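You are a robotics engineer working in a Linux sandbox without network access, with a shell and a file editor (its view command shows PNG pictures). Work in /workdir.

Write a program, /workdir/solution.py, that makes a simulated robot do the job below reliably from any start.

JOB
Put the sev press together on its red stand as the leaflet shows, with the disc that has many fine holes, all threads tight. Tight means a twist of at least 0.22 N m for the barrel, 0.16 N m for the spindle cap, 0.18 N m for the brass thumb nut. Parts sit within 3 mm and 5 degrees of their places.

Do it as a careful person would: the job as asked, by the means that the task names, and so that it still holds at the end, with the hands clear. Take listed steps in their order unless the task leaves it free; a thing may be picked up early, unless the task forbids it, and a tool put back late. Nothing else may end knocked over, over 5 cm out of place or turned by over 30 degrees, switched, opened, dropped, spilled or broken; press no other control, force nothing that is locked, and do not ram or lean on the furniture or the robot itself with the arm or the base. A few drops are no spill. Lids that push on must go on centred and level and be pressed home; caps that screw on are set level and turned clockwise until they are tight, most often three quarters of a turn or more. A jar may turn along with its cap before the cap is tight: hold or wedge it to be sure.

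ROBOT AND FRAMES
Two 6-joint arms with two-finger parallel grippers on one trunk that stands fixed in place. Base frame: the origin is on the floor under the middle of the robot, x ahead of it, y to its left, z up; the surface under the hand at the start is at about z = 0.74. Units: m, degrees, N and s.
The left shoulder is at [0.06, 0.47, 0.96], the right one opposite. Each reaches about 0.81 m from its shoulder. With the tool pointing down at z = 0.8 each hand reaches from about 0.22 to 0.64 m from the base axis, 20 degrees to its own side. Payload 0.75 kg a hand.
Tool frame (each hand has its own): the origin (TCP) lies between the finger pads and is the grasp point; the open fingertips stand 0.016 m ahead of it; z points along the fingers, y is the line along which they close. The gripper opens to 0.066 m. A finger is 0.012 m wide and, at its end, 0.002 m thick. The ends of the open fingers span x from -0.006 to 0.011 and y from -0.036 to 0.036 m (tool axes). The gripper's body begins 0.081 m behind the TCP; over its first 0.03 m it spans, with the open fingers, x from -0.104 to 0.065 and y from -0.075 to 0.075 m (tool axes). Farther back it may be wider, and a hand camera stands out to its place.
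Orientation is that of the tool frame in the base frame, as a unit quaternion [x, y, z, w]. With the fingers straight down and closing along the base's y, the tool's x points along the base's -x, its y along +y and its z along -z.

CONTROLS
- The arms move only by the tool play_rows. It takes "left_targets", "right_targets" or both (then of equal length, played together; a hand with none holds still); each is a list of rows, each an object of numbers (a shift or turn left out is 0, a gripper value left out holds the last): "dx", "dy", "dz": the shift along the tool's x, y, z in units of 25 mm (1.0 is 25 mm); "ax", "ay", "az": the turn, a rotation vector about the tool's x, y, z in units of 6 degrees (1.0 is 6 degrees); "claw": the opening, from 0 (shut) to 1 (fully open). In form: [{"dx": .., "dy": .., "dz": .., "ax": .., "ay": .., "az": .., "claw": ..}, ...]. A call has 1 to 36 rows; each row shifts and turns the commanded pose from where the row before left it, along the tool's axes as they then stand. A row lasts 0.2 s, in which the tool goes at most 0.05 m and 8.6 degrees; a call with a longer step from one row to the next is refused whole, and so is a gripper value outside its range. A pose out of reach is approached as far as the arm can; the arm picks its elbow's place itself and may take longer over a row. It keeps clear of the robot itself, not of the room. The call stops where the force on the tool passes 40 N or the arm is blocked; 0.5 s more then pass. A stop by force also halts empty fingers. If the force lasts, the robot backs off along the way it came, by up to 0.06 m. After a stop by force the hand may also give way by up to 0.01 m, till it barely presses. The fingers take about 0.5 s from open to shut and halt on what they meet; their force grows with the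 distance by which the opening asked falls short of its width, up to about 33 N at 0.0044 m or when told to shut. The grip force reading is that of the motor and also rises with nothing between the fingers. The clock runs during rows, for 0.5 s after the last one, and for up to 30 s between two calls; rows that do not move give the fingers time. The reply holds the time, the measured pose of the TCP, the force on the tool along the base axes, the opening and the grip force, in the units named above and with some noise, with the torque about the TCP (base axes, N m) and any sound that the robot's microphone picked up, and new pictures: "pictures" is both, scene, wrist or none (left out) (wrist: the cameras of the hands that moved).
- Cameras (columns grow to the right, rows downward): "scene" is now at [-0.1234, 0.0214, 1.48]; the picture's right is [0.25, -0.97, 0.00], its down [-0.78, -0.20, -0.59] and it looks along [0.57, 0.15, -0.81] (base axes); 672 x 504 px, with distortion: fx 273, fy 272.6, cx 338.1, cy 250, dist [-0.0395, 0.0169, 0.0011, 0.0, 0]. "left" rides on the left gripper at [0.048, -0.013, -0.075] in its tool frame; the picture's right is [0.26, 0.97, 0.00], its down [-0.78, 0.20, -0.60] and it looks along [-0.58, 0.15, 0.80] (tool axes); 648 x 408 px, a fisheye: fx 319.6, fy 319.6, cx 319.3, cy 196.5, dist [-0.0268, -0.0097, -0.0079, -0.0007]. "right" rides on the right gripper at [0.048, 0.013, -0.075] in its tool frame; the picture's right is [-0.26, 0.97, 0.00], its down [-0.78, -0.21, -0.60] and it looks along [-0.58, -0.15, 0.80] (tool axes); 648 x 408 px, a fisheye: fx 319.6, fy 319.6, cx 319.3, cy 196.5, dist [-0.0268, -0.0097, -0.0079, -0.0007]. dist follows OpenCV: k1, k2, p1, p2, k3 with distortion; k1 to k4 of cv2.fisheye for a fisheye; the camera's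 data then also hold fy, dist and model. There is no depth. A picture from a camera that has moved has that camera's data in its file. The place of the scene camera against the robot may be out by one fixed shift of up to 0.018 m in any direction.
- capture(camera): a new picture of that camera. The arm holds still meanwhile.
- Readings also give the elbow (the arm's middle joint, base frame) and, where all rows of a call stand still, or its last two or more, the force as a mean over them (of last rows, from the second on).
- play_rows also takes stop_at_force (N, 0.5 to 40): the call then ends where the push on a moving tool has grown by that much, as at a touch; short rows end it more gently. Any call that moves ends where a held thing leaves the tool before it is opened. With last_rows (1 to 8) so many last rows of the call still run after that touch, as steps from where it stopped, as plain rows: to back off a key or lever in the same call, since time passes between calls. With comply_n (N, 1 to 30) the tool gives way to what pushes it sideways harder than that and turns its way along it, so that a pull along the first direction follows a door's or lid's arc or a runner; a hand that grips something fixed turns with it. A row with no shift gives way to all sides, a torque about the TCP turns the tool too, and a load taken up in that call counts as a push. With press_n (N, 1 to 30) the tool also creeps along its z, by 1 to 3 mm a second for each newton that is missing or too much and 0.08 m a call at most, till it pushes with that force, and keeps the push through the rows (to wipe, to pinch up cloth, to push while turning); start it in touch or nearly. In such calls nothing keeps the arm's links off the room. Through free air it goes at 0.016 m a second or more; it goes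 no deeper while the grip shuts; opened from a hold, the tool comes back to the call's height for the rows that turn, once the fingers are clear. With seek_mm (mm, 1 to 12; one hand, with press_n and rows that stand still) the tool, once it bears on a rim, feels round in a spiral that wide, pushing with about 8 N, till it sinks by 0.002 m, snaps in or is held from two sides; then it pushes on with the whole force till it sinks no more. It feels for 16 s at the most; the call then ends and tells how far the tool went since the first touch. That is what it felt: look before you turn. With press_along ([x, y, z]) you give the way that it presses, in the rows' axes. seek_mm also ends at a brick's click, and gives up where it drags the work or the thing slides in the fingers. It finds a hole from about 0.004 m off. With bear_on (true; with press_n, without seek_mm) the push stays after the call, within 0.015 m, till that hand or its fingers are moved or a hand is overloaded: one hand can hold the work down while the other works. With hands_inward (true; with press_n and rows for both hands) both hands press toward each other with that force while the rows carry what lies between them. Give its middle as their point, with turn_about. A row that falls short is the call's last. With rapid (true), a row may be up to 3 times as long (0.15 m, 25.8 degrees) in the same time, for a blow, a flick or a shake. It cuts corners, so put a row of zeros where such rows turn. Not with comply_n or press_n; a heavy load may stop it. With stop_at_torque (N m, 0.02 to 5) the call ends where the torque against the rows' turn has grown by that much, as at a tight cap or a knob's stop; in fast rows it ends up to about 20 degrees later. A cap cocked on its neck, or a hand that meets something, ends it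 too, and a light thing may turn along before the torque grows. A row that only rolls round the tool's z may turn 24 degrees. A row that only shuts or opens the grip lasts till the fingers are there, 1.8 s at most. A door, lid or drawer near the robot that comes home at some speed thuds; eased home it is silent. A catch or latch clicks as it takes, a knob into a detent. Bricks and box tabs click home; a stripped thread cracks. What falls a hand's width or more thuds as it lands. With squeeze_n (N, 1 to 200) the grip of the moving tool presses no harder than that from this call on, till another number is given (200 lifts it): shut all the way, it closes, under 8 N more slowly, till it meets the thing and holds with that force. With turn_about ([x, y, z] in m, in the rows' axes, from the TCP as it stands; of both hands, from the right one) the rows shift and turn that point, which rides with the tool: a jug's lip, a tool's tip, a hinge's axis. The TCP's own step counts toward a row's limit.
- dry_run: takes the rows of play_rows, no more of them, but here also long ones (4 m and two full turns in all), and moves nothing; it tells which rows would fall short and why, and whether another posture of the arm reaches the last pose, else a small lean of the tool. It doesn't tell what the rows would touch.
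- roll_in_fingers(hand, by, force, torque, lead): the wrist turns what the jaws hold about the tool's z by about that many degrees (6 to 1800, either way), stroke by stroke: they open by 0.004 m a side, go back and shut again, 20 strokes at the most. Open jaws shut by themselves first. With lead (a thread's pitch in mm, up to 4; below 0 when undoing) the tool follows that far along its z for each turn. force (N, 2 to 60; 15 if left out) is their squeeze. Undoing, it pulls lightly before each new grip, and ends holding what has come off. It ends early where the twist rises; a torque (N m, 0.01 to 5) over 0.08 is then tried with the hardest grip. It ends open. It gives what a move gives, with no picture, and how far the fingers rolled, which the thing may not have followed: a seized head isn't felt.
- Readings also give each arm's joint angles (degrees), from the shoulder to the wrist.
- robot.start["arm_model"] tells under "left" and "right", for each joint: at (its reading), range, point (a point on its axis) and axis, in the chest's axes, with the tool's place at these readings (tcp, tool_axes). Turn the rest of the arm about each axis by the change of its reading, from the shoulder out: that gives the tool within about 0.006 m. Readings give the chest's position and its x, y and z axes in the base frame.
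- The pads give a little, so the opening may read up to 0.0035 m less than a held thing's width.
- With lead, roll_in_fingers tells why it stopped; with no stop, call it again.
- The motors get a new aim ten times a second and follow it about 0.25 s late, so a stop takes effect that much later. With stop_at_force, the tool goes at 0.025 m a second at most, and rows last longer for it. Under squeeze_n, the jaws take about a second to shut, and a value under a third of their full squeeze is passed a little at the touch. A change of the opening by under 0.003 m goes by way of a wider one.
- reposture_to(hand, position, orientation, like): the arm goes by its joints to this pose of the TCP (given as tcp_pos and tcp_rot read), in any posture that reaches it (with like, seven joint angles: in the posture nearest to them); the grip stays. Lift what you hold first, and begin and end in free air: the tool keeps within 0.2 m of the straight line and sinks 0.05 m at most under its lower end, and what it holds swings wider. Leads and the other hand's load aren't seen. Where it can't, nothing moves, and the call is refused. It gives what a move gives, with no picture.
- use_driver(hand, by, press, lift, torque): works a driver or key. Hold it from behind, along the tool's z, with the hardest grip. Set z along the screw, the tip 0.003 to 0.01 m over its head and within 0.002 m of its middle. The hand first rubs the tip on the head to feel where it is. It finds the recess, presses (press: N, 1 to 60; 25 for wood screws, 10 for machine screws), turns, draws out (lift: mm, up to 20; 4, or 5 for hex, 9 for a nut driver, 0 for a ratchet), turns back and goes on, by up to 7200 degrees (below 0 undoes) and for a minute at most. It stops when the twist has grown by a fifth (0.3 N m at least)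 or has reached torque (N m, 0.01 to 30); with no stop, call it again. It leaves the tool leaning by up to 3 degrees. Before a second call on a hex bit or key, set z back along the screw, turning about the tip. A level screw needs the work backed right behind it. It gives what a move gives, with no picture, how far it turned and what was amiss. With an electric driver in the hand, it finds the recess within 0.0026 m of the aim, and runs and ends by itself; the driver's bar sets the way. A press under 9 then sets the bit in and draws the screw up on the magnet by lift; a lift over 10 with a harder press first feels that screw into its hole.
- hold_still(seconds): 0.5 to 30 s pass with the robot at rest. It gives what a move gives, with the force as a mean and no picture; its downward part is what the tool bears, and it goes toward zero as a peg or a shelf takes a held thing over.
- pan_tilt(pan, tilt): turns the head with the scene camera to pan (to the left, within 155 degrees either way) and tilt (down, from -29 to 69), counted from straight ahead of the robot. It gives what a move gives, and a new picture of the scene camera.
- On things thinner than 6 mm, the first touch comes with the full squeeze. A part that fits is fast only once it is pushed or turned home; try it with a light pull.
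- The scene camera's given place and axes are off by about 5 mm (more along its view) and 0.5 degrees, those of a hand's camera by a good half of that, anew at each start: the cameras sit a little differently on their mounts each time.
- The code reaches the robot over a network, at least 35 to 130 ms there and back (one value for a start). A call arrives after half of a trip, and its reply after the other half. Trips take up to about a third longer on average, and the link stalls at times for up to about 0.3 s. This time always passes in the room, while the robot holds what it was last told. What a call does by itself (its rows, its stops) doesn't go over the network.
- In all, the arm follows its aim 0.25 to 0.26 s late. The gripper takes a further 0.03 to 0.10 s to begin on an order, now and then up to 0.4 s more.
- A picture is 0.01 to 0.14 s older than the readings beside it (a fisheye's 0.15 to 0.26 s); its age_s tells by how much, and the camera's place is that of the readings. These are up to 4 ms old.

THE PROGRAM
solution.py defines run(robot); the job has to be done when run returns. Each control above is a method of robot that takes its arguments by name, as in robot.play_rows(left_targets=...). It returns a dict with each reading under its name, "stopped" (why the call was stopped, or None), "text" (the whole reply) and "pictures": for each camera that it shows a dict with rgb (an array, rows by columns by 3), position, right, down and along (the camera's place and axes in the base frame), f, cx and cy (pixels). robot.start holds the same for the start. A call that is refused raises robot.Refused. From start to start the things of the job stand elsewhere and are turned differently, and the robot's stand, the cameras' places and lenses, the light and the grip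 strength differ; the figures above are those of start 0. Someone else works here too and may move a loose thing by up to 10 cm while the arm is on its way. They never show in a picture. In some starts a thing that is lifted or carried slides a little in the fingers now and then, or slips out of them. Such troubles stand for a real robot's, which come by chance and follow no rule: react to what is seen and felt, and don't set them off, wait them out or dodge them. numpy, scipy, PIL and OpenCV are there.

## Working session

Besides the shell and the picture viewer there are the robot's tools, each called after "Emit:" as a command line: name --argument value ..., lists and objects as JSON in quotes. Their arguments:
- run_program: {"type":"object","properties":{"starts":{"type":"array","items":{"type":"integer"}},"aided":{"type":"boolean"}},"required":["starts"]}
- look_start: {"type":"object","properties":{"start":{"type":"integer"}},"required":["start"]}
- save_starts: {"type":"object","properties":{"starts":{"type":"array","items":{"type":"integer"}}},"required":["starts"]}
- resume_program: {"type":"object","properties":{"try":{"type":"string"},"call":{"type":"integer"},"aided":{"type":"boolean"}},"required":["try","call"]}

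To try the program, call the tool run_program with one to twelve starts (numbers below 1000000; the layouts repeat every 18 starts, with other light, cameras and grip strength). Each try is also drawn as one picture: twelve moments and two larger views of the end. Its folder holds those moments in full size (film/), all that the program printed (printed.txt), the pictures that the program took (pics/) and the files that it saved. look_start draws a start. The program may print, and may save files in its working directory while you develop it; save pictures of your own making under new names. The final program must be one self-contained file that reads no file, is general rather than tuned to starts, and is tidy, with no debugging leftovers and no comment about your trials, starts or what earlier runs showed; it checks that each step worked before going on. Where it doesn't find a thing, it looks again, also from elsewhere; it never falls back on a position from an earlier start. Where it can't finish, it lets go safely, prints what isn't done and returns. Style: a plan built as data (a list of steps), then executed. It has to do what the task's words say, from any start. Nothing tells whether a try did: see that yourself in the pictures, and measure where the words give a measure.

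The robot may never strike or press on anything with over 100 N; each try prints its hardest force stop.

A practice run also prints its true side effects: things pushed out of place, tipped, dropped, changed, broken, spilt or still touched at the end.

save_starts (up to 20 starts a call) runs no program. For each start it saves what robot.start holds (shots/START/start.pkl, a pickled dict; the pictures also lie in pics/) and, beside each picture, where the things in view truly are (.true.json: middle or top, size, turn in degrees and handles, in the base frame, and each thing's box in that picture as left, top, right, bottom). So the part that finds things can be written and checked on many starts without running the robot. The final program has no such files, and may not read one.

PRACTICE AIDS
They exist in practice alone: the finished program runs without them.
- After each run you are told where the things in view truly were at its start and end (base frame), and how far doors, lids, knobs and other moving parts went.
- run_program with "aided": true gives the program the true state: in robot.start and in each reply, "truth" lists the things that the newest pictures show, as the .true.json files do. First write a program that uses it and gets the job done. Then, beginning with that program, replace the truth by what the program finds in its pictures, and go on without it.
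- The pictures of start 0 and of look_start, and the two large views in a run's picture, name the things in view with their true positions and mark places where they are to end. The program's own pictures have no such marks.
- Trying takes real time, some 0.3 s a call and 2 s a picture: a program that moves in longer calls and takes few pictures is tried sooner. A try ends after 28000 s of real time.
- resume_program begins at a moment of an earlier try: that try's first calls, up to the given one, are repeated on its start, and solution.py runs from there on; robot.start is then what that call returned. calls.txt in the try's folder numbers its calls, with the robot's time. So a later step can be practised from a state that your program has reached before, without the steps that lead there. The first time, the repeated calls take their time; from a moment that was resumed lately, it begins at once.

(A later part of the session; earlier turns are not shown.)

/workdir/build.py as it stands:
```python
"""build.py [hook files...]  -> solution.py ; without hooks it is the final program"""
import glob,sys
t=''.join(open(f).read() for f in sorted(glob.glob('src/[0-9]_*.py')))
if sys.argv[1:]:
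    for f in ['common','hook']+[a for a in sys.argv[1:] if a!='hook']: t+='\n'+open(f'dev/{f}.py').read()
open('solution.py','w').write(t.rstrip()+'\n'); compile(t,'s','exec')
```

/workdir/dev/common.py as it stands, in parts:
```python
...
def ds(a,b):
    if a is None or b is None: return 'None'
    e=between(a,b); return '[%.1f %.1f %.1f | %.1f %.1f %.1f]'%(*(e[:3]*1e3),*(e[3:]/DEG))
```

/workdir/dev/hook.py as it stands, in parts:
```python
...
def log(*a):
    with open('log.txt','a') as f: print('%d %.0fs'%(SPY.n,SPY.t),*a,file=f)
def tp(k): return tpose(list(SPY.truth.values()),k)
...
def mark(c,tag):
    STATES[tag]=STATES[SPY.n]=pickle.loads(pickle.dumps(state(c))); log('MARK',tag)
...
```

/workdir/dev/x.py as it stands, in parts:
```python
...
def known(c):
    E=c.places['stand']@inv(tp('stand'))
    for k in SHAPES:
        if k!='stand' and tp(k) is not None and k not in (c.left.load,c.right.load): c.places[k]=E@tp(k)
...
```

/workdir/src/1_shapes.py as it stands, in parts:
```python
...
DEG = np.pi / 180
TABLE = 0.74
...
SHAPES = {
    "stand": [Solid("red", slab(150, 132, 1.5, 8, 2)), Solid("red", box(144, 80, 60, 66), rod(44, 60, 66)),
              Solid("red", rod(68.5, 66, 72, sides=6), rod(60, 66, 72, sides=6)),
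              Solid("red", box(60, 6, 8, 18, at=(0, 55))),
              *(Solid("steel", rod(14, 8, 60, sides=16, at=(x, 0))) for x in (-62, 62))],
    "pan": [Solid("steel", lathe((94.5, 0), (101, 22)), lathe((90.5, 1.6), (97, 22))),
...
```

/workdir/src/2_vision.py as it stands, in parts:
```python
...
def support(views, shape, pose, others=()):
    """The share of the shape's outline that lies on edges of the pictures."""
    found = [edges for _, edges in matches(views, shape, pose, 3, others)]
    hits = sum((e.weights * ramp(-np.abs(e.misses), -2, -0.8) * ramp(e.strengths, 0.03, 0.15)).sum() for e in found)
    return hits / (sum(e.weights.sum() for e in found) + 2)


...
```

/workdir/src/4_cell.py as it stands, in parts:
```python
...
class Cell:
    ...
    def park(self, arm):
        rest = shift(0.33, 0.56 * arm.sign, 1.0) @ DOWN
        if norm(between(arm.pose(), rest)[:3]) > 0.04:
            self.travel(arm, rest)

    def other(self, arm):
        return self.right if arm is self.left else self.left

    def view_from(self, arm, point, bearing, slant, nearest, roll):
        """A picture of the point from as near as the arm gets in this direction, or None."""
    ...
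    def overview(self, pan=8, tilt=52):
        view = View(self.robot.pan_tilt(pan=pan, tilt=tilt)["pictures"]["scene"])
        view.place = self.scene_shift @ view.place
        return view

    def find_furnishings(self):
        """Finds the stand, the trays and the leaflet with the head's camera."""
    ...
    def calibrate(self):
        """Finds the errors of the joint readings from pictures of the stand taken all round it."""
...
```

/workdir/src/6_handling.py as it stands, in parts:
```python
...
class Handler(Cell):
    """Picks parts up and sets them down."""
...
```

Emit:
run_program --starts '[5,16,7,0]' --aided true

```text
start 5: the program ran to its end; ended at 133 s after 56 calls; force stops 0; side effects: none; picture: runs/010_start5/film.png
truly, at the start (base frame, m): press stand middle [0.427, 0.194, 0.776], turned -90.0 degrees; catch pan middle [0.463, 0.565, 0.755], turned 164.0 degrees; six-sided ring middle [0.389, 0.05, 0.752], turned -90.0 degrees; fine-holed disc middle [0.318, 0.475, 0.759], turned -93.0 degrees; piston middle [0.394, -0.03, 0.76], turned -90.0 degrees; cross handle middle [0.363, -0.101, 0.751], turned -166.0 degrees; barrel middle [0.569, -0.069, 0.784], turned 15.0 degrees; spindle cap middle [0.432, -0.198, 0.784], turned -151.0 degrees; brass thumb nut middle [0.319, 0.192, 0.749], turned -48.0 degrees; grey tray middle [0.389, -0.025, 0.748], turned -90.0 degrees; slit disc middle [0.314, 0.397, 0.759], turned -93.0 degrees; green tray middle [0.39, 0.472, 0.749], turned -93.0 degrees; leaflet middle [0.671, 0.194, 0.873], turned -91.0 degrees; star disc middle [0.321, 0.553, 0.759], turned -93.0 degrees
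truly, at the end (base frame, m): press stand middle [0.427, 0.194, 0.776], turned -90.0 degrees; catch pan middle [0.463, 0.565, 0.755], turned 164.0 degrees; six-sided ring middle [0.388, 0.049, 0.752], turned -90.0 degrees; fine-holed disc middle [0.318, 0.475, 0.759], turned -93.0 degrees; piston middle [0.394, -0.03, 0.76], turned -90.0 degrees; cross handle middle [0.363, -0.101, 0.751], turned -166.0 degrees; barrel middle [0.569, -0.069, 0.784], turned 15.0 degrees; spindle cap middle [0.432, -0.198, 0.784], turned -151.0 degrees; brass thumb nut middle [0.319, 0.192, 0.749], turned -48.0 degrees; grey tray middle [0.389, -0.025, 0.748], turned -90.0 degrees; folded yellow t-shirt middle [0.433, -0.509, 0.77], turned -89.0 degrees; folded yellow t-shirt middle [0.437, -0.505, 0.75], turned -91.0 degrees; leaflet middle [0.671, 0.194, 0.873], turned -91.0 degrees; slit disc middle [0.314, 0.397, 0.759], turned -93.0 degrees; blue basket middle [0.664, -0.538, 0.757], turned 0.0 degrees; green tray middle [0.39, 0.472, 0.749], turned -93.0 degrees
,Z,(6,4,2,0,-1.5,-3)); done(c,'ring')
    ~~~^^^^^^^^^^
  File "solution.py", line 1161, in get
    log(name,g[0][0],g[0][1].yaw,g[0][1].tilt); c.pick(g[0][1])
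                                                ~~~~~~^^^^^^^^^
  File "solution.py", line 936, in pick
    self.check_load(arm)
    ~~~~~~~~~~~~~~~^^^^^
  File "solution.py", line 1153, in _check
    h=a.hold; v=_cl(c,a); P=v.place@inv(a.mount)@a.hold
                ~~~^^^^^
  File "solution.py", line 959, in check_load
    raise Trouble(f"the {name} slipped out of the fingers")
<run_path>.Trouble: the ring slipped out of the fingers

start 16: the program ran to its end; ended at 255 s after 140 calls; force stops 0; side effects: none; picture: runs/010_start16/film.png
truly, at the start (base frame, m): press stand middle [0.376, 0.222, 0.776], turned -120.0 degrees; catch pan middle [0.413, 0.537, 0.755], turned 17.0 degrees; six-sided ring middle [0.538, -0.041, 0.748], turned -180.0 degrees; fine-holed disc middle [0.311, 0.472, 0.759], turned -73.0 degrees; piston middle [0.463, 0.034, 0.76], turned -141.0 degrees; cross handle middle [0.386, -0.015, 0.751], turned 84.0 degrees; barrel middle [0.27, -0.198, 0.784], turned -61.0 degrees; spindle cap middle [0.459, -0.095, 0.788], turned -90.0 degrees; brass thumb nut middle [0.47, -0.199, 0.749], turned -173.0 degrees; grey tray middle [0.389, -0.025, 0.748], turned -90.0 degrees; slit disc middle [0.335, 0.398, 0.759], turned -73.0 degrees; leaflet middle [0.666, 0.254, 0.873], turned -84.0 degrees; green tray middle [0.38, 0.494, 0.749], turned -73.0 degrees; star disc middle [0.288, 0.546, 0.759], turned -73.0 degrees
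truly, at the end (base frame, m): press stand middle [0.376, 0.221, 0.776], turned -120.0 degrees; catch pan middle [0.413, 0.537, 0.755], turned 17.0 degrees; six-sided ring middle [0.375, 0.22, 0.814], turned -180.0 degrees; fine-holed disc middle [0.376, 0.221, 0.811], turned -108.0 degrees; piston middle [0.463, 0.034, 0.76], turned -141.0 degrees; cross handle middle [0.386, -0.015, 0.751], turned 84.0 degrees; barrel middle [0.243, -0.246, 0.784], turned -61.0 degrees; spindle cap middle [0.46, -0.094, 0.788], turned -90.0 degrees; grey tray middle [0.389, -0.025, 0.748], turned -90.0 degrees; star disc middle [0.288, 0.546, 0.759], turned -73.0 degrees; green tray middle [0.38, 0.494, 0.749], turned -73.0 degrees; slit disc middle [0.335, 0.398, 0.759], turned -73.0 degrees; folded yellow t-shirt middle [0.433, -0.509, 0.77], turned -89.0 degrees; folded yellow t-shirt middle [0.437, -0.505, 0.75], turned -91.0 degrees
tion.py", line 1200, in run
    get(c,'barrel'); G=goto(c,'barrel',10,80); lower(a,G,10,-4); rel('barrel'); scr('barrel',G,.3); done(c,'barrel'); refit()
    ~~~^^^^^^^^^^^^
  File "solution.py", line 1160, in get
    t=time.process_time(); c.move_nearer(name); log('moved',ps(c.places[name]),round(time.process_time()-t))
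                           ~~~~~~~~~~~~~^^^^^^
  File "solution.py", line 1007, in move_nearer
    self.pick(grip)
    ~~~~~~~~~^^^^^^
  File "solution.py", line 933, in pick
    raise Trouble(f"the fingers missed the {name}")
<run_path>.Trouble: the fingers missed the barrel

start 7: the program ran to its end; ended at 136 s after 57 calls; force stops 0; side effects: none; picture: runs/010_start7/film.png
truly, at the start (base frame, m): press stand middle [0.442, 0.215, 0.776], turned -85.0 degrees; catch pan middle [0.449, 0.533, 0.755], turned -171.0 degrees; six-sided ring middle [0.434, -0.051, 0.752], turned -17.0 degrees; fine-holed disc middle [0.328, 0.485, 0.759], turned -84.0 degrees; piston middle [0.331, -0.209, 0.756], turned -134.0 degrees; cross handle middle [0.354, -0.036, 0.751], turned 77.0 degrees; barrel middle [0.285, 0.213, 0.784], turned -152.0 degrees; spindle cap middle [0.548, -0.123, 0.784], turned -34.0 degrees; brass thumb nut middle [0.433, -0.195, 0.749], turned 28.0 degrees; grey tray middle [0.386, -0.019, 0.748], turned -91.0 degrees; slit disc middle [0.337, 0.407, 0.759], turned -84.0 degrees; folded yellow t-shirt middle [0.433, -0.509, 0.77], turned -89.0 degrees; folded yellow t-shirt middle [0.437, -0.505, 0.75], turned -91.0 degrees; leaflet middle [0.671, 0.27, 0.873], turned -87.0 degrees
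truly, at the end (base frame, m): press stand middle [0.442, 0.215, 0.776], turned -85.0 degrees; catch pan middle [0.449, 0.533, 0.755], turned -171.0 degrees; six-sided ring middle [0.42, 0.04, 0.752], turned -22.0 degrees; fine-holed disc middle [0.328, 0.485, 0.759], turned -84.0 degrees; piston middle [0.331, -0.209, 0.756], turned -134.0 degrees; cross handle middle [0.354, -0.036, 0.751], turned 77.0 degrees; barrel middle [0.285, 0.213, 0.784], turned -152.0 degrees; spindle cap middle [0.548, -0.123, 0.784], turned -34.0 degrees; brass thumb nut middle [0.433, -0.195, 0.749], turned 28.0 degrees; grey tray middle [0.386, -0.019, 0.748], turned -91.0 degrees; folded yellow t-shirt middle [0.433, -0.509, 0.77], turned -89.0 degrees; folded yellow t-shirt middle [0.437, -0.505, 0.75], turned -91.0 degrees; leaflet middle [0.671, 0.27, 0.873], turned -87.0 degrees; blue basket middle [0.664, -0.538, 0.757], turned 0.0 degrees; slit disc middle [0.337, 0.407, 0.759], turned -84.0 degrees
ody(SPY)
         ~~~~^^^^^
  File "solution.py", line 1198, in run
    get(c,'ring'); G=goto(c,'ring',6); c.advance(a,G,Z,(6,4,2,0,-1.5,-3)); done(c,'ring')
    ~~~^^^^^^^^^^
  File "solution.py", line 1160, in get
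    t=time.process_time(); c.move_nearer(name); log('moved',ps(c.places[name]),round(time.process_time()-t))
                           ~~~~~~~~~~~~~^^^^^^
  File "solution.py", line 1007, in move_nearer
    self.pick(grip)
    ~~~~~~~~~^^^^^^
  File "solution.py", line 933, in pick
    raise Trouble(f"the fingers missed the {name}")
<run_path>.Trouble: the fingers missed the ring

start 0: the program ran to its end; ended at 604 s after 263 calls; force stops 0; side effects: none; picture: runs/010_start0/film.png
truly, at the start (base frame, m): press stand middle [0.491, 0.263, 0.776], turned 169.0 degrees; catch pan middle [0.52, 0.485, 0.755], turned 6.0 degrees; six-sided ring middle [0.319, 0.238, 0.748], turned 112.0 degrees; fine-holed disc middle [0.391, 0.524, 0.759], turned -94.0 degrees; piston middle [0.302, -0.107, 0.756], turned 86.0 degrees; cross handle middle [0.308, 0.043, 0.747], turned -91.0 degrees; barrel middle [0.513, 0.067, 0.788], turned 91.0 degrees; spindle cap middle [0.591, -0.06, 0.784], turned -177.0 degrees; brass thumb nut middle [0.431, -0.043, 0.753], turned -105.0 degrees; grey tray middle [0.439, 0.025, 0.748], turned -90.0 degrees; slit disc middle [0.386, 0.446, 0.759], turned -94.0 degrees; leaflet middle [0.721, 0.28, 0.873], turned -96.0 degrees; green tray middle [0.463, 0.519, 0.749], turned -94.0 degrees
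truly, at the end (base frame, m): press stand middle [0.492, 0.262, 0.776], turned 169.0 degrees; catch pan middle [0.52, 0.485, 0.755], turned 6.0 degrees; six-sided ring middle [0.492, 0.262, 0.814], turned 167.0 degrees; cross handle middle [0.308, 0.043, 0.747], turned -91.0 degrees; barrel middle [0.492, 0.262, 0.859], turned -136.0 degrees; spindle cap middle [0.492, 0.263, 0.941], turned 119.0 degrees; brass thumb nut middle [0.431, -0.043, 0.753], turned -105.0 degrees; slit disc middle [0.386, 0.446, 0.759], turned -94.0 degrees; folded yellow t-shirt middle [0.483, -0.459, 0.77], turned -89.0 degrees; folded yellow t-shirt middle [0.487, -0.455, 0.75], turned -91.0 degrees; grey tray middle [0.439, 0.025, 0.748], turned -90.0 degrees; leaflet middle [0.721, 0.28, 0.873], turned -96.0 degrees; green tray middle [0.463, 0.519, 0.749], turned -94.0 degrees; star disc middle [0.396, 0.602, 0.759], turned -94.0 degrees
c,'handle',(0,)); G=goto(c,'handle',21,W=c.places['cap']@shift(z=.0664)); lower(a,G,20,-4,2); done(c,'handle')
    ~~~^^^^^^^^^^^^^^^^^
  File "solution.py", line 1160, in get
    t=time.process_time(); c.move_nearer(name); log('moved',ps(c.places[name]),round(time.process_time()-t))
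                           ~~~~~~~~~~~~~^^^^^^
  File "solution.py", line 1005, in move_nearer
    grip, goal = self.best_move(name)
                 ~~~~~~~~~~~~~~^^^^^^
  File "solution.py", line 1002, in best_move
    raise Trouble(f"no hand can move the {name}")
<run_path>.Trouble: no hand can move the handle
```

```bash
cd /workdir; for s in 5 16 7; do echo == $s; grep -v '^ \|^$' runs/010_start$s/log.txt | tail -7 | cut -c1-220; done; echo == 0;  grep -v '^ \|^$' runs/010_start0/log.txt | sed -n '14,200p' | cut -c1-420
```

```text
== 5
40 113s ring 0.05347565909411208 -29.740695619214577 0
43 121s ring seen 0.87 moved [-0.8 1.1 -0.1 | 0.1 -0.2 -0.0]
45 122s ring seen 0.77 moved [-0.1 0.1 -0.0 | 0.1 -0.1 -0.0]
55 133s   stopped: stopped in row 5 (left hand): the held thing left the tool; the commanded pose is now the measured one
56 133s Traceback (most recent call last):
<run_path>.Trouble: the ring slipped out of the fingers
56 133s END cpu 18 real 149 {'play_rows': [34.0, 92.0], 'pan_tilt': [2.0, 4.0], 'capture': [20.0, 34.0]}
== 16
126 229s TRUE disc (-0.0 0.0 70.0 y12.0 l0.0) tilt 0 [0.81, 0.812] stand (376.0 221.0 740.0 y-120.0 l0.0) {}
126 229s MARK disc
130 243s barrel seen 0.11 moved [-11.6 -4.0 -0.0 | -0.0 0.0 0.0]
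132 245s barrel seen 0.08 moved [-6.9 2.0 0.0 | 0.0 0.0 -0.0]
140 255s Traceback (most recent call last):
<run_path>.Trouble: the fingers missed the barrel
140 255s END cpu 22 real 278 {'play_rows': [105.0, 198.0], 'pan_tilt': [2.0, 4.0], 'capture': [33.0, 52.0]}
== 7
41 114s MARK cal
44 123s ring seen 0.53 moved [0.7 0.3 0.5 | -0.7 -0.2 0.2]
46 124s ring seen 0.00 moved [-8.3 7.8 0.0 | -0.0 0.0 0.0]
57 136s Traceback (most recent call last):
<run_path>.Trouble: the fingers missed the ring
57 136s END cpu 20 real 150 {'play_rows': [35.0, 88.0], 'pan_tilt': [3.0, 9.0], 'capture': [19.0, 31.0]}
== 0
85 158s inhand disc moved [-0.3 0.0 0.6 | -0.2 -0.9 0.7] sup 0.77 (-1.8 -1.6 110.1 y44.2 l1.1) true (-2.8 -1.6 110.0 y45.0 l0.0) 1 w 0.0478
92 163s settled [-0.2 0.1 16.4 | -0.0 0.0 -0.0] P -6.7 Tz -0.01 w 0.0478
96 168s TRUE disc (-1.0 -0.2 70.0 y45.0 l0.0) tilt 0 [0.81, 0.812] stand (491.0 263.0 740.0 y169.0 l0.0) {}
96 168s MARK disc
99 172s barrel seen 0.62 moved [-1.3 -0.3 -0.9 | 0.0 -0.0 -1.4]
101 174s barrel seen 0.61 moved [0.4 -0.3 -0.2 | -0.1 0.0 -0.5]
109 181s inhand barrel moved [-0.5 0.0 -0.3 | -0.1 -0.4 0.3] sup 0.60 (-54.8 186.3 24.4 y-80.3 l0.7) true (-56.5 185.6 25.0 y-78.0 l0.0) 1 w 0.0499
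111 186s inhand barrel moved [-0.0 -0.8 1.6 | 1.6 0.9 -0.4] sup 0.56 (147.5 93.9 39.4 y-138.9 l1.8) true (145.8 93.5 42.0 y-137.0 l0.0) 0 w 0.0499
118 194s moved (330.0 195.0 740.0 y30.4 l0.0) 1
118 194s barrel 2.7102248647237404e-06 315 0
121 200s barrel seen 0.66 moved [1.0 2.4 -1.0 | 0.2 0.1 1.9]
123 202s barrel seen 0.66 moved [0.1 0.3 -0.9 | 0.1 -0.1 -0.2]
134 212s inhand barrel moved [-1.0 -0.0 -0.3 | 0.4 -0.6 0.1] sup 0.58 (146.8 91.7 26.5 y-137.0 l0.2) true (145.2 91.4 28.0 y-137.0 l0.0) 0 w 0.0487
136 219s inhand barrel moved [-2.8 0.8 0.3 | -0.5 -1.9 -2.1] sup 0.50 (2.8 -1.0 103.1 y-8.2 l2.1) true (0.0 0.0 103.0 y-10.0 l0.0) 1 w 0.0489
142 224s settled [-0.2 0.3 11.4 | -0.1 -0.4 0.2] P -11.0 Tz -0.05 w 0.0489
143 225s low 10.0 [0.8 -0.6 11.7 | -0.4 -0.6 -0.3] P 1.1 Tz -0.01 w 0.0489
144 226s low 8.5 [-0.5 0.7 9.6 | -0.1 -0.5 0.4] P 1.8 Tz 0.01 w 0.0489
145 226s low 7.0 [-0.3 0.1 7.8 | -0.4 -0.4 -0.1] P 3.1 Tz -0.08 w 0.0489
146 227s low 5.5 [0.1 0.2 7.8 | -0.5 -0.3 0.1] P 7.2 Tz -0.08 w 0.0489
147 228s low 4.0 [0.1 0.2 7.7 | -0.5 -0.3 0.1] P 7.9 Tz 0.0 w 0.0489
148 229s low 2.5 [0.3 0.3 7.6 | -0.5 -0.5 0.0] P 12.3 Tz -0.02 w 0.0489
148 229s TRUE barrel (-2.2 0.6 79.0 y-10.0 l0.0) tilt 2 [0.819, 0.91] stand (491.0 263.0 740.0 y169.0 l0.0) {}
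149 291s   + fingers rolled 312.0
149 291s   + strokes 5
149 291s TXT ['fingers rolled: 312.0', 'strokes: 5']
149 291s rolled [0.3 -3.3 -7.9 | 0.3 4.8 123.5] P 2.2 Tz -0.01 w 0.0658
150 291s TRUE barrel (-0.2 1.0 77.0 y39.0 l0.0) tilt 0 [0.817, 0.905] stand (492.0 263.0 740.0 y169.0 l0.0) {}
151 352s   + fingers rolled 93.0
151 352s   + strokes 4
151 352s TXT ['fingers rolled: 93.0', 'strokes: 4']
151 352s rolled [1.1 -4.4 -34.8 | 2.7 2.4 75.7] P 4.5 Tz 0.11 w 0.0658
152 352s TRUE barrel (0.2 -1.0 76.0 y-51.0 l0.0) tilt 0 [0.816, 0.904] stand (492.0 263.0 740.0 y169.0 l0.0) {}
153 408s   stopped: the arm has no room for the strokes
153 408s   + fingers rolled 3.0
153 408s   + strokes 3
153 408s TXT ['fingers rolled: 3.0', 'strokes: 3', 'stopped: the arm has no room for the strokes']
153 408s rolled [4.7 -4.7 -57.7 | 4.3 2.5 75.4] P 4.0 Tz 0.21 w 0.0594
154 408s TRUE barrel (0.0 0.0 76.0 y-51.0 l0.0) tilt 0 [0.816, 0.904] stand (492.0 262.0 740.0 y169.0 l0.0) {}
158 413s TRUE barrel (0.0 0.0 76.0 y-51.0 l0.0) tilt 0 [0.816, 0.904] stand (492.0 262.0 740.0 y169.0 l0.0) {}
158 413s MARK barrel
163 428s stand refit [1.3 -0.9 -0.3 | 0.0 -0.0 -0.1]
163 428s piston 0.5030568544492567 300 -20
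166 433s piston seen 0.60 moved [-1.8 0.2 -0.2 | -0.0 0.0 -0.2]
168 435s piston seen 0.67 moved [0.4 -0.2 -0.3 | -0.0 0.1 0.0]
176 443s inhand piston moved [-1.2 -0.1 0.7 | 0.1 -1.7 0.1] sup 0.70 (117.5 399.1 27.6 y-83.2 l1.4) true (117.1 398.7 28.0 y-83.0 l0.0) 0 w 0.0126
178 448s inhand piston moved [-0.1 0.1 0.3 | -0.1 -2.5 0.2] sup 0.75 (0.4 1.4 181.6 y-60.1 l2.9) true (0.0 0.0 180.0 y-60.0 l0.0) 1 w 0.0126
187 456s settled [-0.0 0.1 90.5 | -0.0 -0.3 -0.1] P -3.3 Tz 0.02 w 0.0126
188 456s low 88.0 [-0.6 0.1 89.7 | -0.0 -0.3 -0.1] P 3.9 Tz 0.0 w 0.0126
189 457s low 84.0 [0.0 -0.3 86.2 | -0.0 0.1 -0.1] P 5.3 Tz -0.02 w 0.0126
190 458s low 80.0 [-0.3 0.0 81.2 | 0.1 0.0 -0.0] P 5.4 Tz 0.01 w 0.0126
191 459s low 70.0 [-0.1 0.1 71.3 | 0.1 -0.1 0.0] P 6.1 Tz 0.01 w 0.0126
192 460s low 60.0 [-0.1 0.3 59.9 | 0.2 -0.1 0.1] P 3.9 Tz -0.02 w 0.0126
193 461s low 50.0 [-0.1 -0.3 49.2 | -0.0 -0.1 0.2] P 5.8 Tz -0.05 w 0.0126
197 466s TRUE piston (0.2 -1.0 72.0 y-60.0 l0.0) tilt 0 [0.812, 0.844] stand (492.0 262.0 740.0 y169.0 l0.0) {}
197 466s MARK piston
201 478s cap seen 0.61 moved [0.4 1.1 0.4 | -0.2 -0.0 -0.9]
203 480s cap seen 0.47 moved [0.3 -0.6 0.4 | -0.2 -0.1 1.9]
212 488s inhand cap moved [-0.8 -1.1 0.3 | -1.1 0.5 -0.7] sup 0.57 (-158.9 298.8 25.8 y16.2 l0.9) true (-158.2 300.3 24.0 y13.0 l0.0) 0 w 0.0571
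214 494s inhand cap moved [-0.1 -0.4 0.2 | 0.1 -0.4 -0.5] sup 0.52 (25.0 175.6 45.9 y86.3 l1.1) true (25.3 179.1 45.0 y83.0 l0.0) 1 w 0.0571
221 503s moved (435.0 90.0 744.0 y-105.9 l0.0) 1
221 503s cap 0.05715450376127139 315 0
225 516s cap seen 0.72 moved [-1.6 -1.6 -0.4 | -0.2 -0.3 0.7]
227 518s cap seen 0.67 moved [-0.4 0.7 -0.1 | 0.3 -0.1 -1.9]
235 525s inhand cap moved [0.3 -0.0 0.1 | 0.0 0.5 2.0] sup 0.58 (26.3 178.4 33.8 y82.1 l0.3) true (24.5 177.9 34.0 y84.0 l0.0) 0 w 0.0577
237 533s inhand cap moved [-0.0 0.1 -0.2 | 0.0 -0.5 1.1] sup 0.54 (-1.3 -3.6 182.3 y-155.7 l0.8) true (-3.2 -4.7 181.0 y-153.0 l0.0) 1 w 0.0577
248 542s settled [-0.5 0.2 13.8 | 0.6 0.1 -0.1] P -10.0 Tz 0.0 w 0.0577
249 543s low 12.0 [0.3 -0.3 12.3 | 0.5 -0.3 0.2] P -2.0 Tz -0.04 w 0.0577
250 543s low 10.5 [-0.6 -0.8 11.6 | 0.5 -0.3 -0.2] P 0.0 Tz 0.02 w 0.0577
251 544s low 9.0 [-0.2 -0.6 11.5 | -0.1 -0.0 -0.3] P 6.5 Tz -0.03 w 0.0577
252 545s low 7.5 [-0.2 -0.5 11.5 | -0.2 -0.1 -0.0] P 9.3 Tz -0.03 w 0.0577
253 546s low 6.0 [-0.2 -0.6 10.9 | -0.4 -0.4 0.1] P 14.6 Tz -0.03 w 0.0577
253 546s TRUE cap (-1.0 -0.2 158.0 y-153.0 l0.0) tilt 0 [0.898, 0.986] stand (492.0 262.0 740.0 y169.0 l0.0) {}
254 586s   stopped: the force on the tool changed by as much as was asked; the commanded pose is now the measured one
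254 586s   + fingers rolled 261.0
254 586s   + strokes 3
254 586s TXT ['stopped: the force on the tool changed by as much as was asked; the commanded pose is now the measured one', 'fingers rolled: 261.0', 'strokes: 3']
254 586s rolled [-3.5 -5.4 39.6 | 2.5 0.9 78.2] P -1.7 Tz 0.06 w 0.0662
255 586s TRUE cap (0.2 -1.0 157.0 y-50.0 l0.0) tilt 0 [0.897, 0.984] stand (492.0 262.0 740.0 y169.0 l0.0) {}
259 591s TRUE cap (0.2 -1.0 157.0 y-50.0 l0.0) tilt 0 [0.897, 0.984] stand (492.0 262.0 740.0 y169.0 l0.0) {}
259 591s MARK cap
263 604s stand refit [0.1 -0.0 -0.3 | -0.0 -0.0 -0.2]
263 604s Traceback (most recent call last):
<run_path>.Trouble: no hand can move the handle
263 604s END cpu 21 real 598 {'play_rows': [201.0, 321.0], 'pan_tilt': [2.0, 4.0], 'capture': [56.0, 79.0], 'roll_in_fingers': [4.0, 170.0]}
```

```bash
cd /workdir
cat > dev/e5.py <<'E'
@devrun
def run(robot):
    c=Handler(robot); c.find_furnishings(); c.calibrate(); mark(c,'cal0')
    for k,p in c.places.items(): log(k,ds(tp(k),p))
    for a in c.arms: log(a.side,(a.offsets/DEG).round(2),ds(a.read_mount,a.mount),[round(support([v],SHAPES['stand'],c.places['stand']),2).item() for v in c.views if v.arm is a])
    for a,pts in((c.right,[(.35,-.03),(.55,-.1),(.55,-.3),(.35,-.25)]),(c.left,[(.4,.5),(.35,.3),(.5,.1),(.33,.08)])):
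        c.park(c.other(a))
        for p in pts:
            v=c.view_from(a,np.array([*p,TABLE]),0,25,.3,0)
            if v: v.rec['tag']='survey'
    c.park(c.left); c.overview().rec['tag']='survey'; mark(c,'cal'); known(c)
    for a in (c.left,c.right):
        c.park(c.other(a))
        for k in ('pan','disc','slit','star','ring','barrel','piston','cap','handle','nut'):
            p=tp(k)
            if p is None or (p[1,3]>0)!=(a is c.left): continue
            for b in ((-40,40) if k in('handle','nut') else (0,)):
                v=c.view_from(a,p[:3,3]+.01*Z,b,30,.17,0)
                if v: v.rec['tag']='close '+k
    c.park(c.right); c.overview(120,0)
E
python3 build.py x e5
```

```text
(no output)
```

Emit:
run_program --starts '[18,19,20,22,26,27,28,29,30,31,32,35]' --aided true

```text
start 18: the program ran to its end; ended at 254 s after 80 calls; force stops 0; side effects: none; picture: runs/011_start18/film.png
truly, at the start (base frame, m): press stand middle [0.491, 0.263, 0.776], turned 169.0 degrees; catch pan middle [0.52, 0.485, 0.755], turned 6.0 degrees; six-sided ring middle [0.319, 0.238, 0.748], turned 112.0 degrees; fine-holed disc middle [0.391, 0.524, 0.759], turned -94.0 degrees; piston middle [0.302, -0.107, 0.756], turned 86.0 degrees; cross handle middle [0.308, 0.043, 0.747], turned -91.0 degrees; barrel middle [0.513, 0.067, 0.788], turned 91.0 degrees; spindle cap middle [0.591, -0.06, 0.784], turned -177.0 degrees; brass thumb nut middle [0.431, -0.043, 0.753], turned -105.0 degrees; grey tray middle [0.439, 0.025, 0.748], turned -90.0 degrees; slit disc middle [0.386, 0.446, 0.759], turned -94.0 degrees; leaflet middle [0.721, 0.28, 0.873], turned -96.0 degrees; green tray middle [0.463, 0.519, 0.749], turned -94.0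 degrees
truly, at the end (base frame, m): press stand middle [0.516, 0.28, 0.776], turned 173.0 degrees; catch pan middle [0.52, 0.485, 0.755], turned 6.0 degrees; six-sided ring middle [0.319, 0.238, 0.748], turned 112.0 degrees; piston middle [0.302, -0.107, 0.756], turned 86.0 degrees; cross handle middle [0.308, 0.043, 0.747], turned -91.0 degrees; barrel middle [0.513, 0.067, 0.788], turned 91.0 degrees; spindle cap middle [0.591, -0.06, 0.784], turned -177.0 degrees; brass thumb nut middle [0.431, -0.043, 0.753], turned -105.0 degrees; slit disc middle [0.386, 0.446, 0.759], turned -94.0 degrees; green tray middle [0.463, 0.519, 0.749], turned -94.0 degrees; folded yellow t-shirt middle [0.483, -0.459, 0.77], turned -89.0 degrees; folded yellow t-shirt middle [0.487, -0.455, 0.75], turned -91.0 degrees

start 19: the program ran to its end; ended at 249 s after 85 calls; force stops 0; side effects: none; picture: runs/011_start19/film.png
truly, at the start (base frame, m): press stand middle [0.341, 0.071, 0.776], turned -61.0 degrees; catch pan middle [0.436, 0.344, 0.755], turned 2.0 degrees; six-sided ring middle [0.367, -0.094, 0.752], turned 12.0 degrees; fine-holed disc middle [0.32, 0.31, 0.759], turned -88.0 degrees; piston middle [0.498, -0.323, 0.756], turned 160.0 degrees; cross handle middle [0.354, -0.185, 0.751], turned 9.0 degrees; barrel middle [0.377, -0.351, 0.784], turned -34.0 degrees; spindle cap middle [0.563, -0.226, 0.784], turned -120.0 degrees; brass thumb nut middle [0.362, -0.26, 0.753], turned 77.0 degrees; grey tray middle [0.389, -0.175, 0.748], turned -90.0 degrees; slit disc middle [0.323, 0.232, 0.759], turned -88.0 degrees; leaflet middle [0.636, 0.064, 0.873], turned -94.0 degrees; green tray middle [0.392, 0.312, 0.749], turned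 -88.0 degrees; folded yellow t-shirt middle [0.433, -0.659, 0.77], turned -89.0 degrees; folded yellow t-shirt middle [0.437, -0.655, 0.75], turned -91.0 degrees; star disc middle [0.318, 0.388, 0.759], turned -88.0 degrees
truly, at the end (base frame, m): press stand middle [0.341, 0.071, 0.776], turned -61.0 degrees; catch pan middle [0.436, 0.344, 0.755], turned 2.0 degrees; six-sided ring middle [0.367, -0.094, 0.752], turned 12.0 degrees; fine-holed disc middle [0.32, 0.31, 0.759], turned -88.0 degrees; cross handle middle [0.354, -0.185, 0.751], turned 9.0 degrees; barrel middle [0.377, -0.351, 0.784], turned -34.0 degrees; brass thumb nut middle [0.362, -0.26, 0.753], turned 77.0 degrees; folded yellow t-shirt middle [0.433, -0.659, 0.77], turned -89.0 degrees; folded yellow t-shirt middle [0.437, -0.655, 0.75], turned -91.0 degrees; star disc middle [0.318, 0.388, 0.759], turned -88.0 degrees; green tray middle [0.392, 0.312, 0.749], turned -88.0 degrees; slit disc middle [0.323, 0.232, 0.759], turned -88.0 degrees; blue basket middle [0.664, -0.688, 0.757], turned 0.0 degrees

start 20: the simulator could not run this start; take another

start 22: the program ran to its end; ended at 262 s after 84 calls; force stops 0; side effects: none; picture: runs/011_start22/film.png
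truly, at the start (base frame, m): press stand middle [0.486, 0.062, 0.776], turned -2.0 degrees; catch pan middle [0.498, 0.328, 0.755], turned 91.0 degrees; six-sided ring middle [0.415, -0.087, 0.752], turned -89.0 degrees; fine-holed disc middle [0.358, 0.322, 0.759], turned -86.0 degrees; piston middle [0.58, -0.189, 0.756], turned -176.0 degrees; cross handle middle [0.316, -0.168, 0.757], turned 97.0 degrees; barrel middle [0.345, 0.118, 0.784], turned -176.0 degrees; spindle cap middle [0.434, -0.175, 0.788], turned -105.0 degrees; brass thumb nut middle [0.514, -0.352, 0.749], turned -157.0 degrees; grey tray middle [0.417, -0.161, 0.748], turned -89.0 degrees; slit disc middle [0.364, 0.244, 0.759], turned -86.0 degrees; green tray middle [0.43, 0.327, 0.749], turned -86.0 degrees
truly, at the end (base frame, m): press stand middle [0.486, 0.062, 0.776], turned -2.0 degrees; catch pan middle [0.498, 0.328, 0.755], turned 91.0 degrees; six-sided ring middle [0.415, -0.087, 0.752], turned -89.0 degrees; fine-holed disc middle [0.358, 0.322, 0.759], turned -86.0 degrees; piston middle [0.58, -0.189, 0.756], turned -176.0 degrees; cross handle middle [0.316, -0.168, 0.757], turned 97.0 degrees; barrel middle [0.345, 0.118, 0.784], turned -176.0 degrees; spindle cap middle [0.434, -0.175, 0.788], turned -105.0 degrees; star disc middle [0.353, 0.4, 0.759], turned -86.0 degrees; folded yellow t-shirt middle [0.484, -0.659, 0.77], turned -89.0 degrees; folded yellow t-shirt middle [0.487, -0.655, 0.75], turned -91.0 degrees; green tray middle [0.43, 0.327, 0.749], turned -86.0 degrees; slit disc middle [0.364, 0.244, 0.759], turned -86.0 degrees

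start 26: the program ran to its end; ended at 260 s after 84 calls; force stops 0; side effects: none; picture: runs/011_start26/film.png
truly, at the start (base frame, m): press stand middle [0.44, 0.168, 0.776], turned -111.0 degrees; catch pan middle [0.492, 0.415, 0.755], turned 99.0 degrees; six-sided ring middle [0.417, -0.062, 0.752], turned -177.0 degrees; fine-holed disc middle [0.362, 0.414, 0.759], turned -89.0 degrees; piston middle [0.535, -0.232, 0.756], turned 62.0 degrees; cross handle middle [0.329, -0.072, 0.759], turned 82.0 degrees; barrel middle [0.509, 0.014, 0.788], turned -54.0 degrees; spindle cap middle [0.362, -0.245, 0.784], turned 16.0 degrees; brass thumb nut middle [0.582, -0.074, 0.749], turned -148.0 degrees; grey tray middle [0.439, -0.075, 0.748], turned -90.0 degrees; slit disc middle [0.363, 0.336, 0.759], turned -89.0 degrees
truly, at the end (base frame, m): press stand middle [0.44, 0.168, 0.776], turned -111.0 degrees; six-sided ring middle [0.417, -0.062, 0.752], turned -177.0 degrees; cross handle middle [0.329, -0.072, 0.759], turned 82.0 degrees; barrel middle [0.509, 0.014, 0.788], turned -54.0 degrees; spindle cap middle [0.362, -0.245, 0.784], turned 16.0 degrees; brass thumb nut middle [0.582, -0.074, 0.749], turned -148.0 degrees; folded yellow t-shirt middle [0.483, -0.559, 0.77], turned -89.0 degrees; folded yellow t-shirt middle [0.487, -0.555, 0.75], turned -91.0 degrees; green tray middle [0.434, 0.415, 0.749], turned -89.0 degrees

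start 27: the program ran to its end; ended at 252 s after 84 calls; force stops 0; side effects: none; picture: runs/011_start27/film.png
truly, at the start (base frame, m): press stand middle [0.393, 0.104, 0.776], turned 178.0 degrees; catch pan middle [0.467, 0.367, 0.755], turned -174.0 degrees; six-sided ring middle [0.439, -0.1, 0.752], turned -90.0 degrees; fine-holed disc middle [0.364, 0.328, 0.759], turned -86.0 degrees; piston middle [0.513, 0.109, 0.756], turned -103.0 degrees; cross handle middle [0.306, -0.046, 0.747], turned 91.0 degrees; barrel middle [0.618, -0.194, 0.784], turned 99.0 degrees; spindle cap middle [0.543, -0.352, 0.784], turned -124.0 degrees; brass thumb nut middle [0.294, -0.257, 0.749], turned -159.0 degrees; grey tray middle [0.439, -0.175, 0.748], turned -90.0 degrees; slit disc middle [0.369, 0.25, 0.759], turned -86.0 degrees; green tray middle [0.436, 0.332, 0.749], turned -86.0 degrees
truly, at the end (base frame, m): press stand middle [0.393, 0.104, 0.776], turned 178.0 degrees; catch pan middle [0.467, 0.367, 0.755], turned -174.0 degrees; six-sided ring middle [0.439, -0.1, 0.752], turned -90.0 degrees; piston middle [0.513, 0.109, 0.756], turned -103.0 degrees; cross handle middle [0.306, -0.046, 0.747], turned 91.0 degrees; barrel middle [0.618, -0.194, 0.784], turned 99.0 degrees; spindle cap middle [0.543, -0.352, 0.784], turned -124.0 degrees; brass thumb nut middle [0.294, -0.257, 0.749], turned -159.0 degrees; folded yellow t-shirt middle [0.484, -0.659, 0.77], turned -89.0 degrees; folded yellow t-shirt middle [0.487, -0.655, 0.75], turned -91.0 degrees; green tray middle [0.436, 0.332, 0.749], turned -86.0 degrees; slit disc middle [0.369, 0.25, 0.759], turned -86.0 degrees

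start 28: the program ran to its end; ended at 266 s after 84 calls; force stops 0; side effects: none; picture: runs/011_start28/film.png
truly, at the start (base frame, m): press stand middle [0.442, 0.197, 0.776], turned 86.0 degrees; catch pan middle [0.492, 0.459, 0.755], turned -3.0 degrees; six-sided ring middle [0.302, 0.225, 0.748], turned 88.0 degrees; fine-holed disc middle [0.374, 0.435, 0.759], turned -93.0 degrees; piston middle [0.592, -0.109, 0.756], turned 22.0 degrees; cross handle middle [0.55, 0.07, 0.755], turned -103.0 degrees; barrel middle [0.491, -0.241, 0.784], turned -12.0 degrees; spindle cap middle [0.514, -0.049, 0.788], turned 96.0 degrees; brass thumb nut middle [0.393, -0.127, 0.753], turned -104.0 degrees; slit disc middle [0.369, 0.357, 0.759], turned -93.0 degrees; green tray middle [0.445, 0.431, 0.749], turned -93.0 degrees; leaflet middle [0.72, 0.173, 0.873], turned -78.0 degrees; star disc middle [0.378, 0.513, 0.759], turned -93.0 degrees; grey tray middle [0.439, -0.075, 0.748], turned -90.0 degrees
truly, at the end (base frame, m): press stand middle [0.442, 0.197, 0.776], turned 86.0 degrees; catch pan middle [0.492, 0.459, 0.755], turned -3.0 degrees; six-sided ring middle [0.302, 0.225, 0.748], turned 88.0 degrees; fine-holed disc middle [0.374, 0.435, 0.759], turned -93.0 degrees; piston middle [0.592, -0.109, 0.756], turned 22.0 degrees; cross handle middle [0.55, 0.07, 0.755], turned -103.0 degrees; barrel middle [0.491, -0.241, 0.784], turned -12.0 degrees; spindle cap middle [0.514, -0.049, 0.788], turned 96.0 degrees; brass thumb nut middle [0.393, -0.127, 0.753], turned -104.0 degrees; folded yellow t-shirt middle [0.483, -0.559, 0.77], turned -89.0 degrees; folded yellow t-shirt middle [0.487, -0.555, 0.75], turned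 -91.0 degrees; green tray middle [0.445, 0.431, 0.749], turned -93.0 degrees; slit disc middle [0.369, 0.357, 0.759], turned -93.0 degrees

start 29: the program ran to its end; ended at 262 s after 84 calls; force stops 0; side effects: none; picture: runs/011_start29/film.png
truly, at the start (base frame, m): press stand middle [0.478, 0.068, 0.776], turned -100.0 degrees; catch pan middle [0.508, 0.34, 0.755], turned 87.0 degrees; six-sided ring middle [0.328, 0.12, 0.748], turned 85.0 degrees; fine-holed disc middle [0.373, 0.333, 0.759], turned -95.0 degrees; piston middle [0.487, -0.249, 0.76], turned -9.0 degrees; cross handle middle [0.359, -0.303, 0.756], turned 100.0 degrees; barrel middle [0.59, -0.216, 0.784], turned 168.0 degrees; spindle cap middle [0.46, -0.346, 0.784], turned 174.0 degrees; brass thumb nut middle [0.326, -0.01, 0.749], turned 68.0 degrees; slit disc middle [0.366, 0.255, 0.759], turned -95.0 degrees; green tray middle [0.445, 0.327, 0.749], turned -95.0 degrees; grey tray middle [0.439, -0.175, 0.748], turned -90.0 degrees; star disc middle [0.38, 0.411, 0.759], turned -95.0 degrees; leaflet middle [0.715, 0.093, 0.873], turned -88.0 degrees
truly, at the end (base frame, m): press stand middle [0.478, 0.068, 0.776], turned -100.0 degrees; catch pan middle [0.508, 0.34, 0.755], turned 87.0 degrees; six-sided ring middle [0.328, 0.12, 0.748], turned 85.0 degrees; fine-holed disc middle [0.373, 0.333, 0.759], turned -95.0 degrees; piston middle [0.487, -0.249, 0.76], turned -9.0 degrees; cross handle middle [0.359, -0.303, 0.756], turned 100.0 degrees; barrel middle [0.59, -0.216, 0.784], turned 168.0 degrees; spindle cap middle [0.46, -0.346, 0.784], turned 174.0 degrees; folded yellow t-shirt middle [0.484, -0.659, 0.77], turned -89.0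 degrees; folded yellow t-shirt middle [0.487, -0.655, 0.75], turned -91.0 degrees; green tray middle [0.445, 0.327, 0.749], turned -95.0 degrees; slit disc middle [0.366, 0.255, 0.759], turned -95.0 degrees

start 30: the simulator could not run this start; take another

start 31: the program ran to its end; ended at 266 s after 86 calls; force stops 0; side effects: none; picture: runs/011_start31/film.png
truly, at the start (base frame, m): press stand middle [0.373, 0.169, 0.776], turned 17.0 degrees; catch pan middle [0.489, 0.467, 0.755], turned 6.0 degrees; six-sided ring middle [0.439, 0.0, 0.752], turned -90.0 degrees; fine-holed disc middle [0.376, 0.425, 0.759], turned -84.0 degrees; piston middle [0.403, -0.156, 0.76], turned 155.0 degrees; cross handle middle [0.309, -0.075, 0.747], turned 85.0 degrees; barrel middle [0.439, -0.245, 0.784], turned -65.0 degrees; spindle cap middle [0.625, -0.13, 0.784], turned -96.0 degrees; brass thumb nut middle [0.507, 0.102, 0.749], turned 167.0 degrees; grey tray middle [0.439, -0.075, 0.748], turned -90.0 degrees; slit disc middle [0.383, 0.347, 0.759], turned -84.0 degrees; green tray middle [0.447, 0.432, 0.749], turned -84.0 degrees; leaflet middle [0.704, 0.149, 0.873], turned -95.0 degrees; star disc middle [0.368, 0.502, 0.759], turned -84.0 degrees
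truly, at the end (base frame, m): press stand middle [0.373, 0.169, 0.776], turned 17.0 degrees; catch pan middle [0.489, 0.467, 0.755], turned 6.0 degrees; six-sided ring middle [0.439, 0.0, 0.752], turned -90.0 degrees; fine-holed disc middle [0.376, 0.425, 0.759], turned -84.0 degrees; piston middle [0.403, -0.156, 0.76], turned 155.0 degrees; cross handle middle [0.309, -0.075, 0.747], turned 85.0 degrees; barrel middle [0.439, -0.245, 0.784], turned -65.0 degrees; spindle cap middle [0.625, -0.13, 0.784], turned -96.0 degrees; brass thumb nut middle [0.507, 0.102, 0.749], turned 167.0 degrees; star disc middle [0.368, 0.502, 0.759], turned -84.0 degrees; folded yellow t-shirt middle [0.483, -0.559, 0.77], turned -89.0 degrees; folded yellow t-shirt middle [0.487, -0.555, 0.75], turned -91.0 degrees; green tray middle [0.447, 0.432, 0.749], turned -84.0 degrees; slit disc middle [0.383, 0.347, 0.759], turned -84.0 degrees

start 32: the simulator could not run this start; take another

start 35: the simulator could not run this start; take another
```

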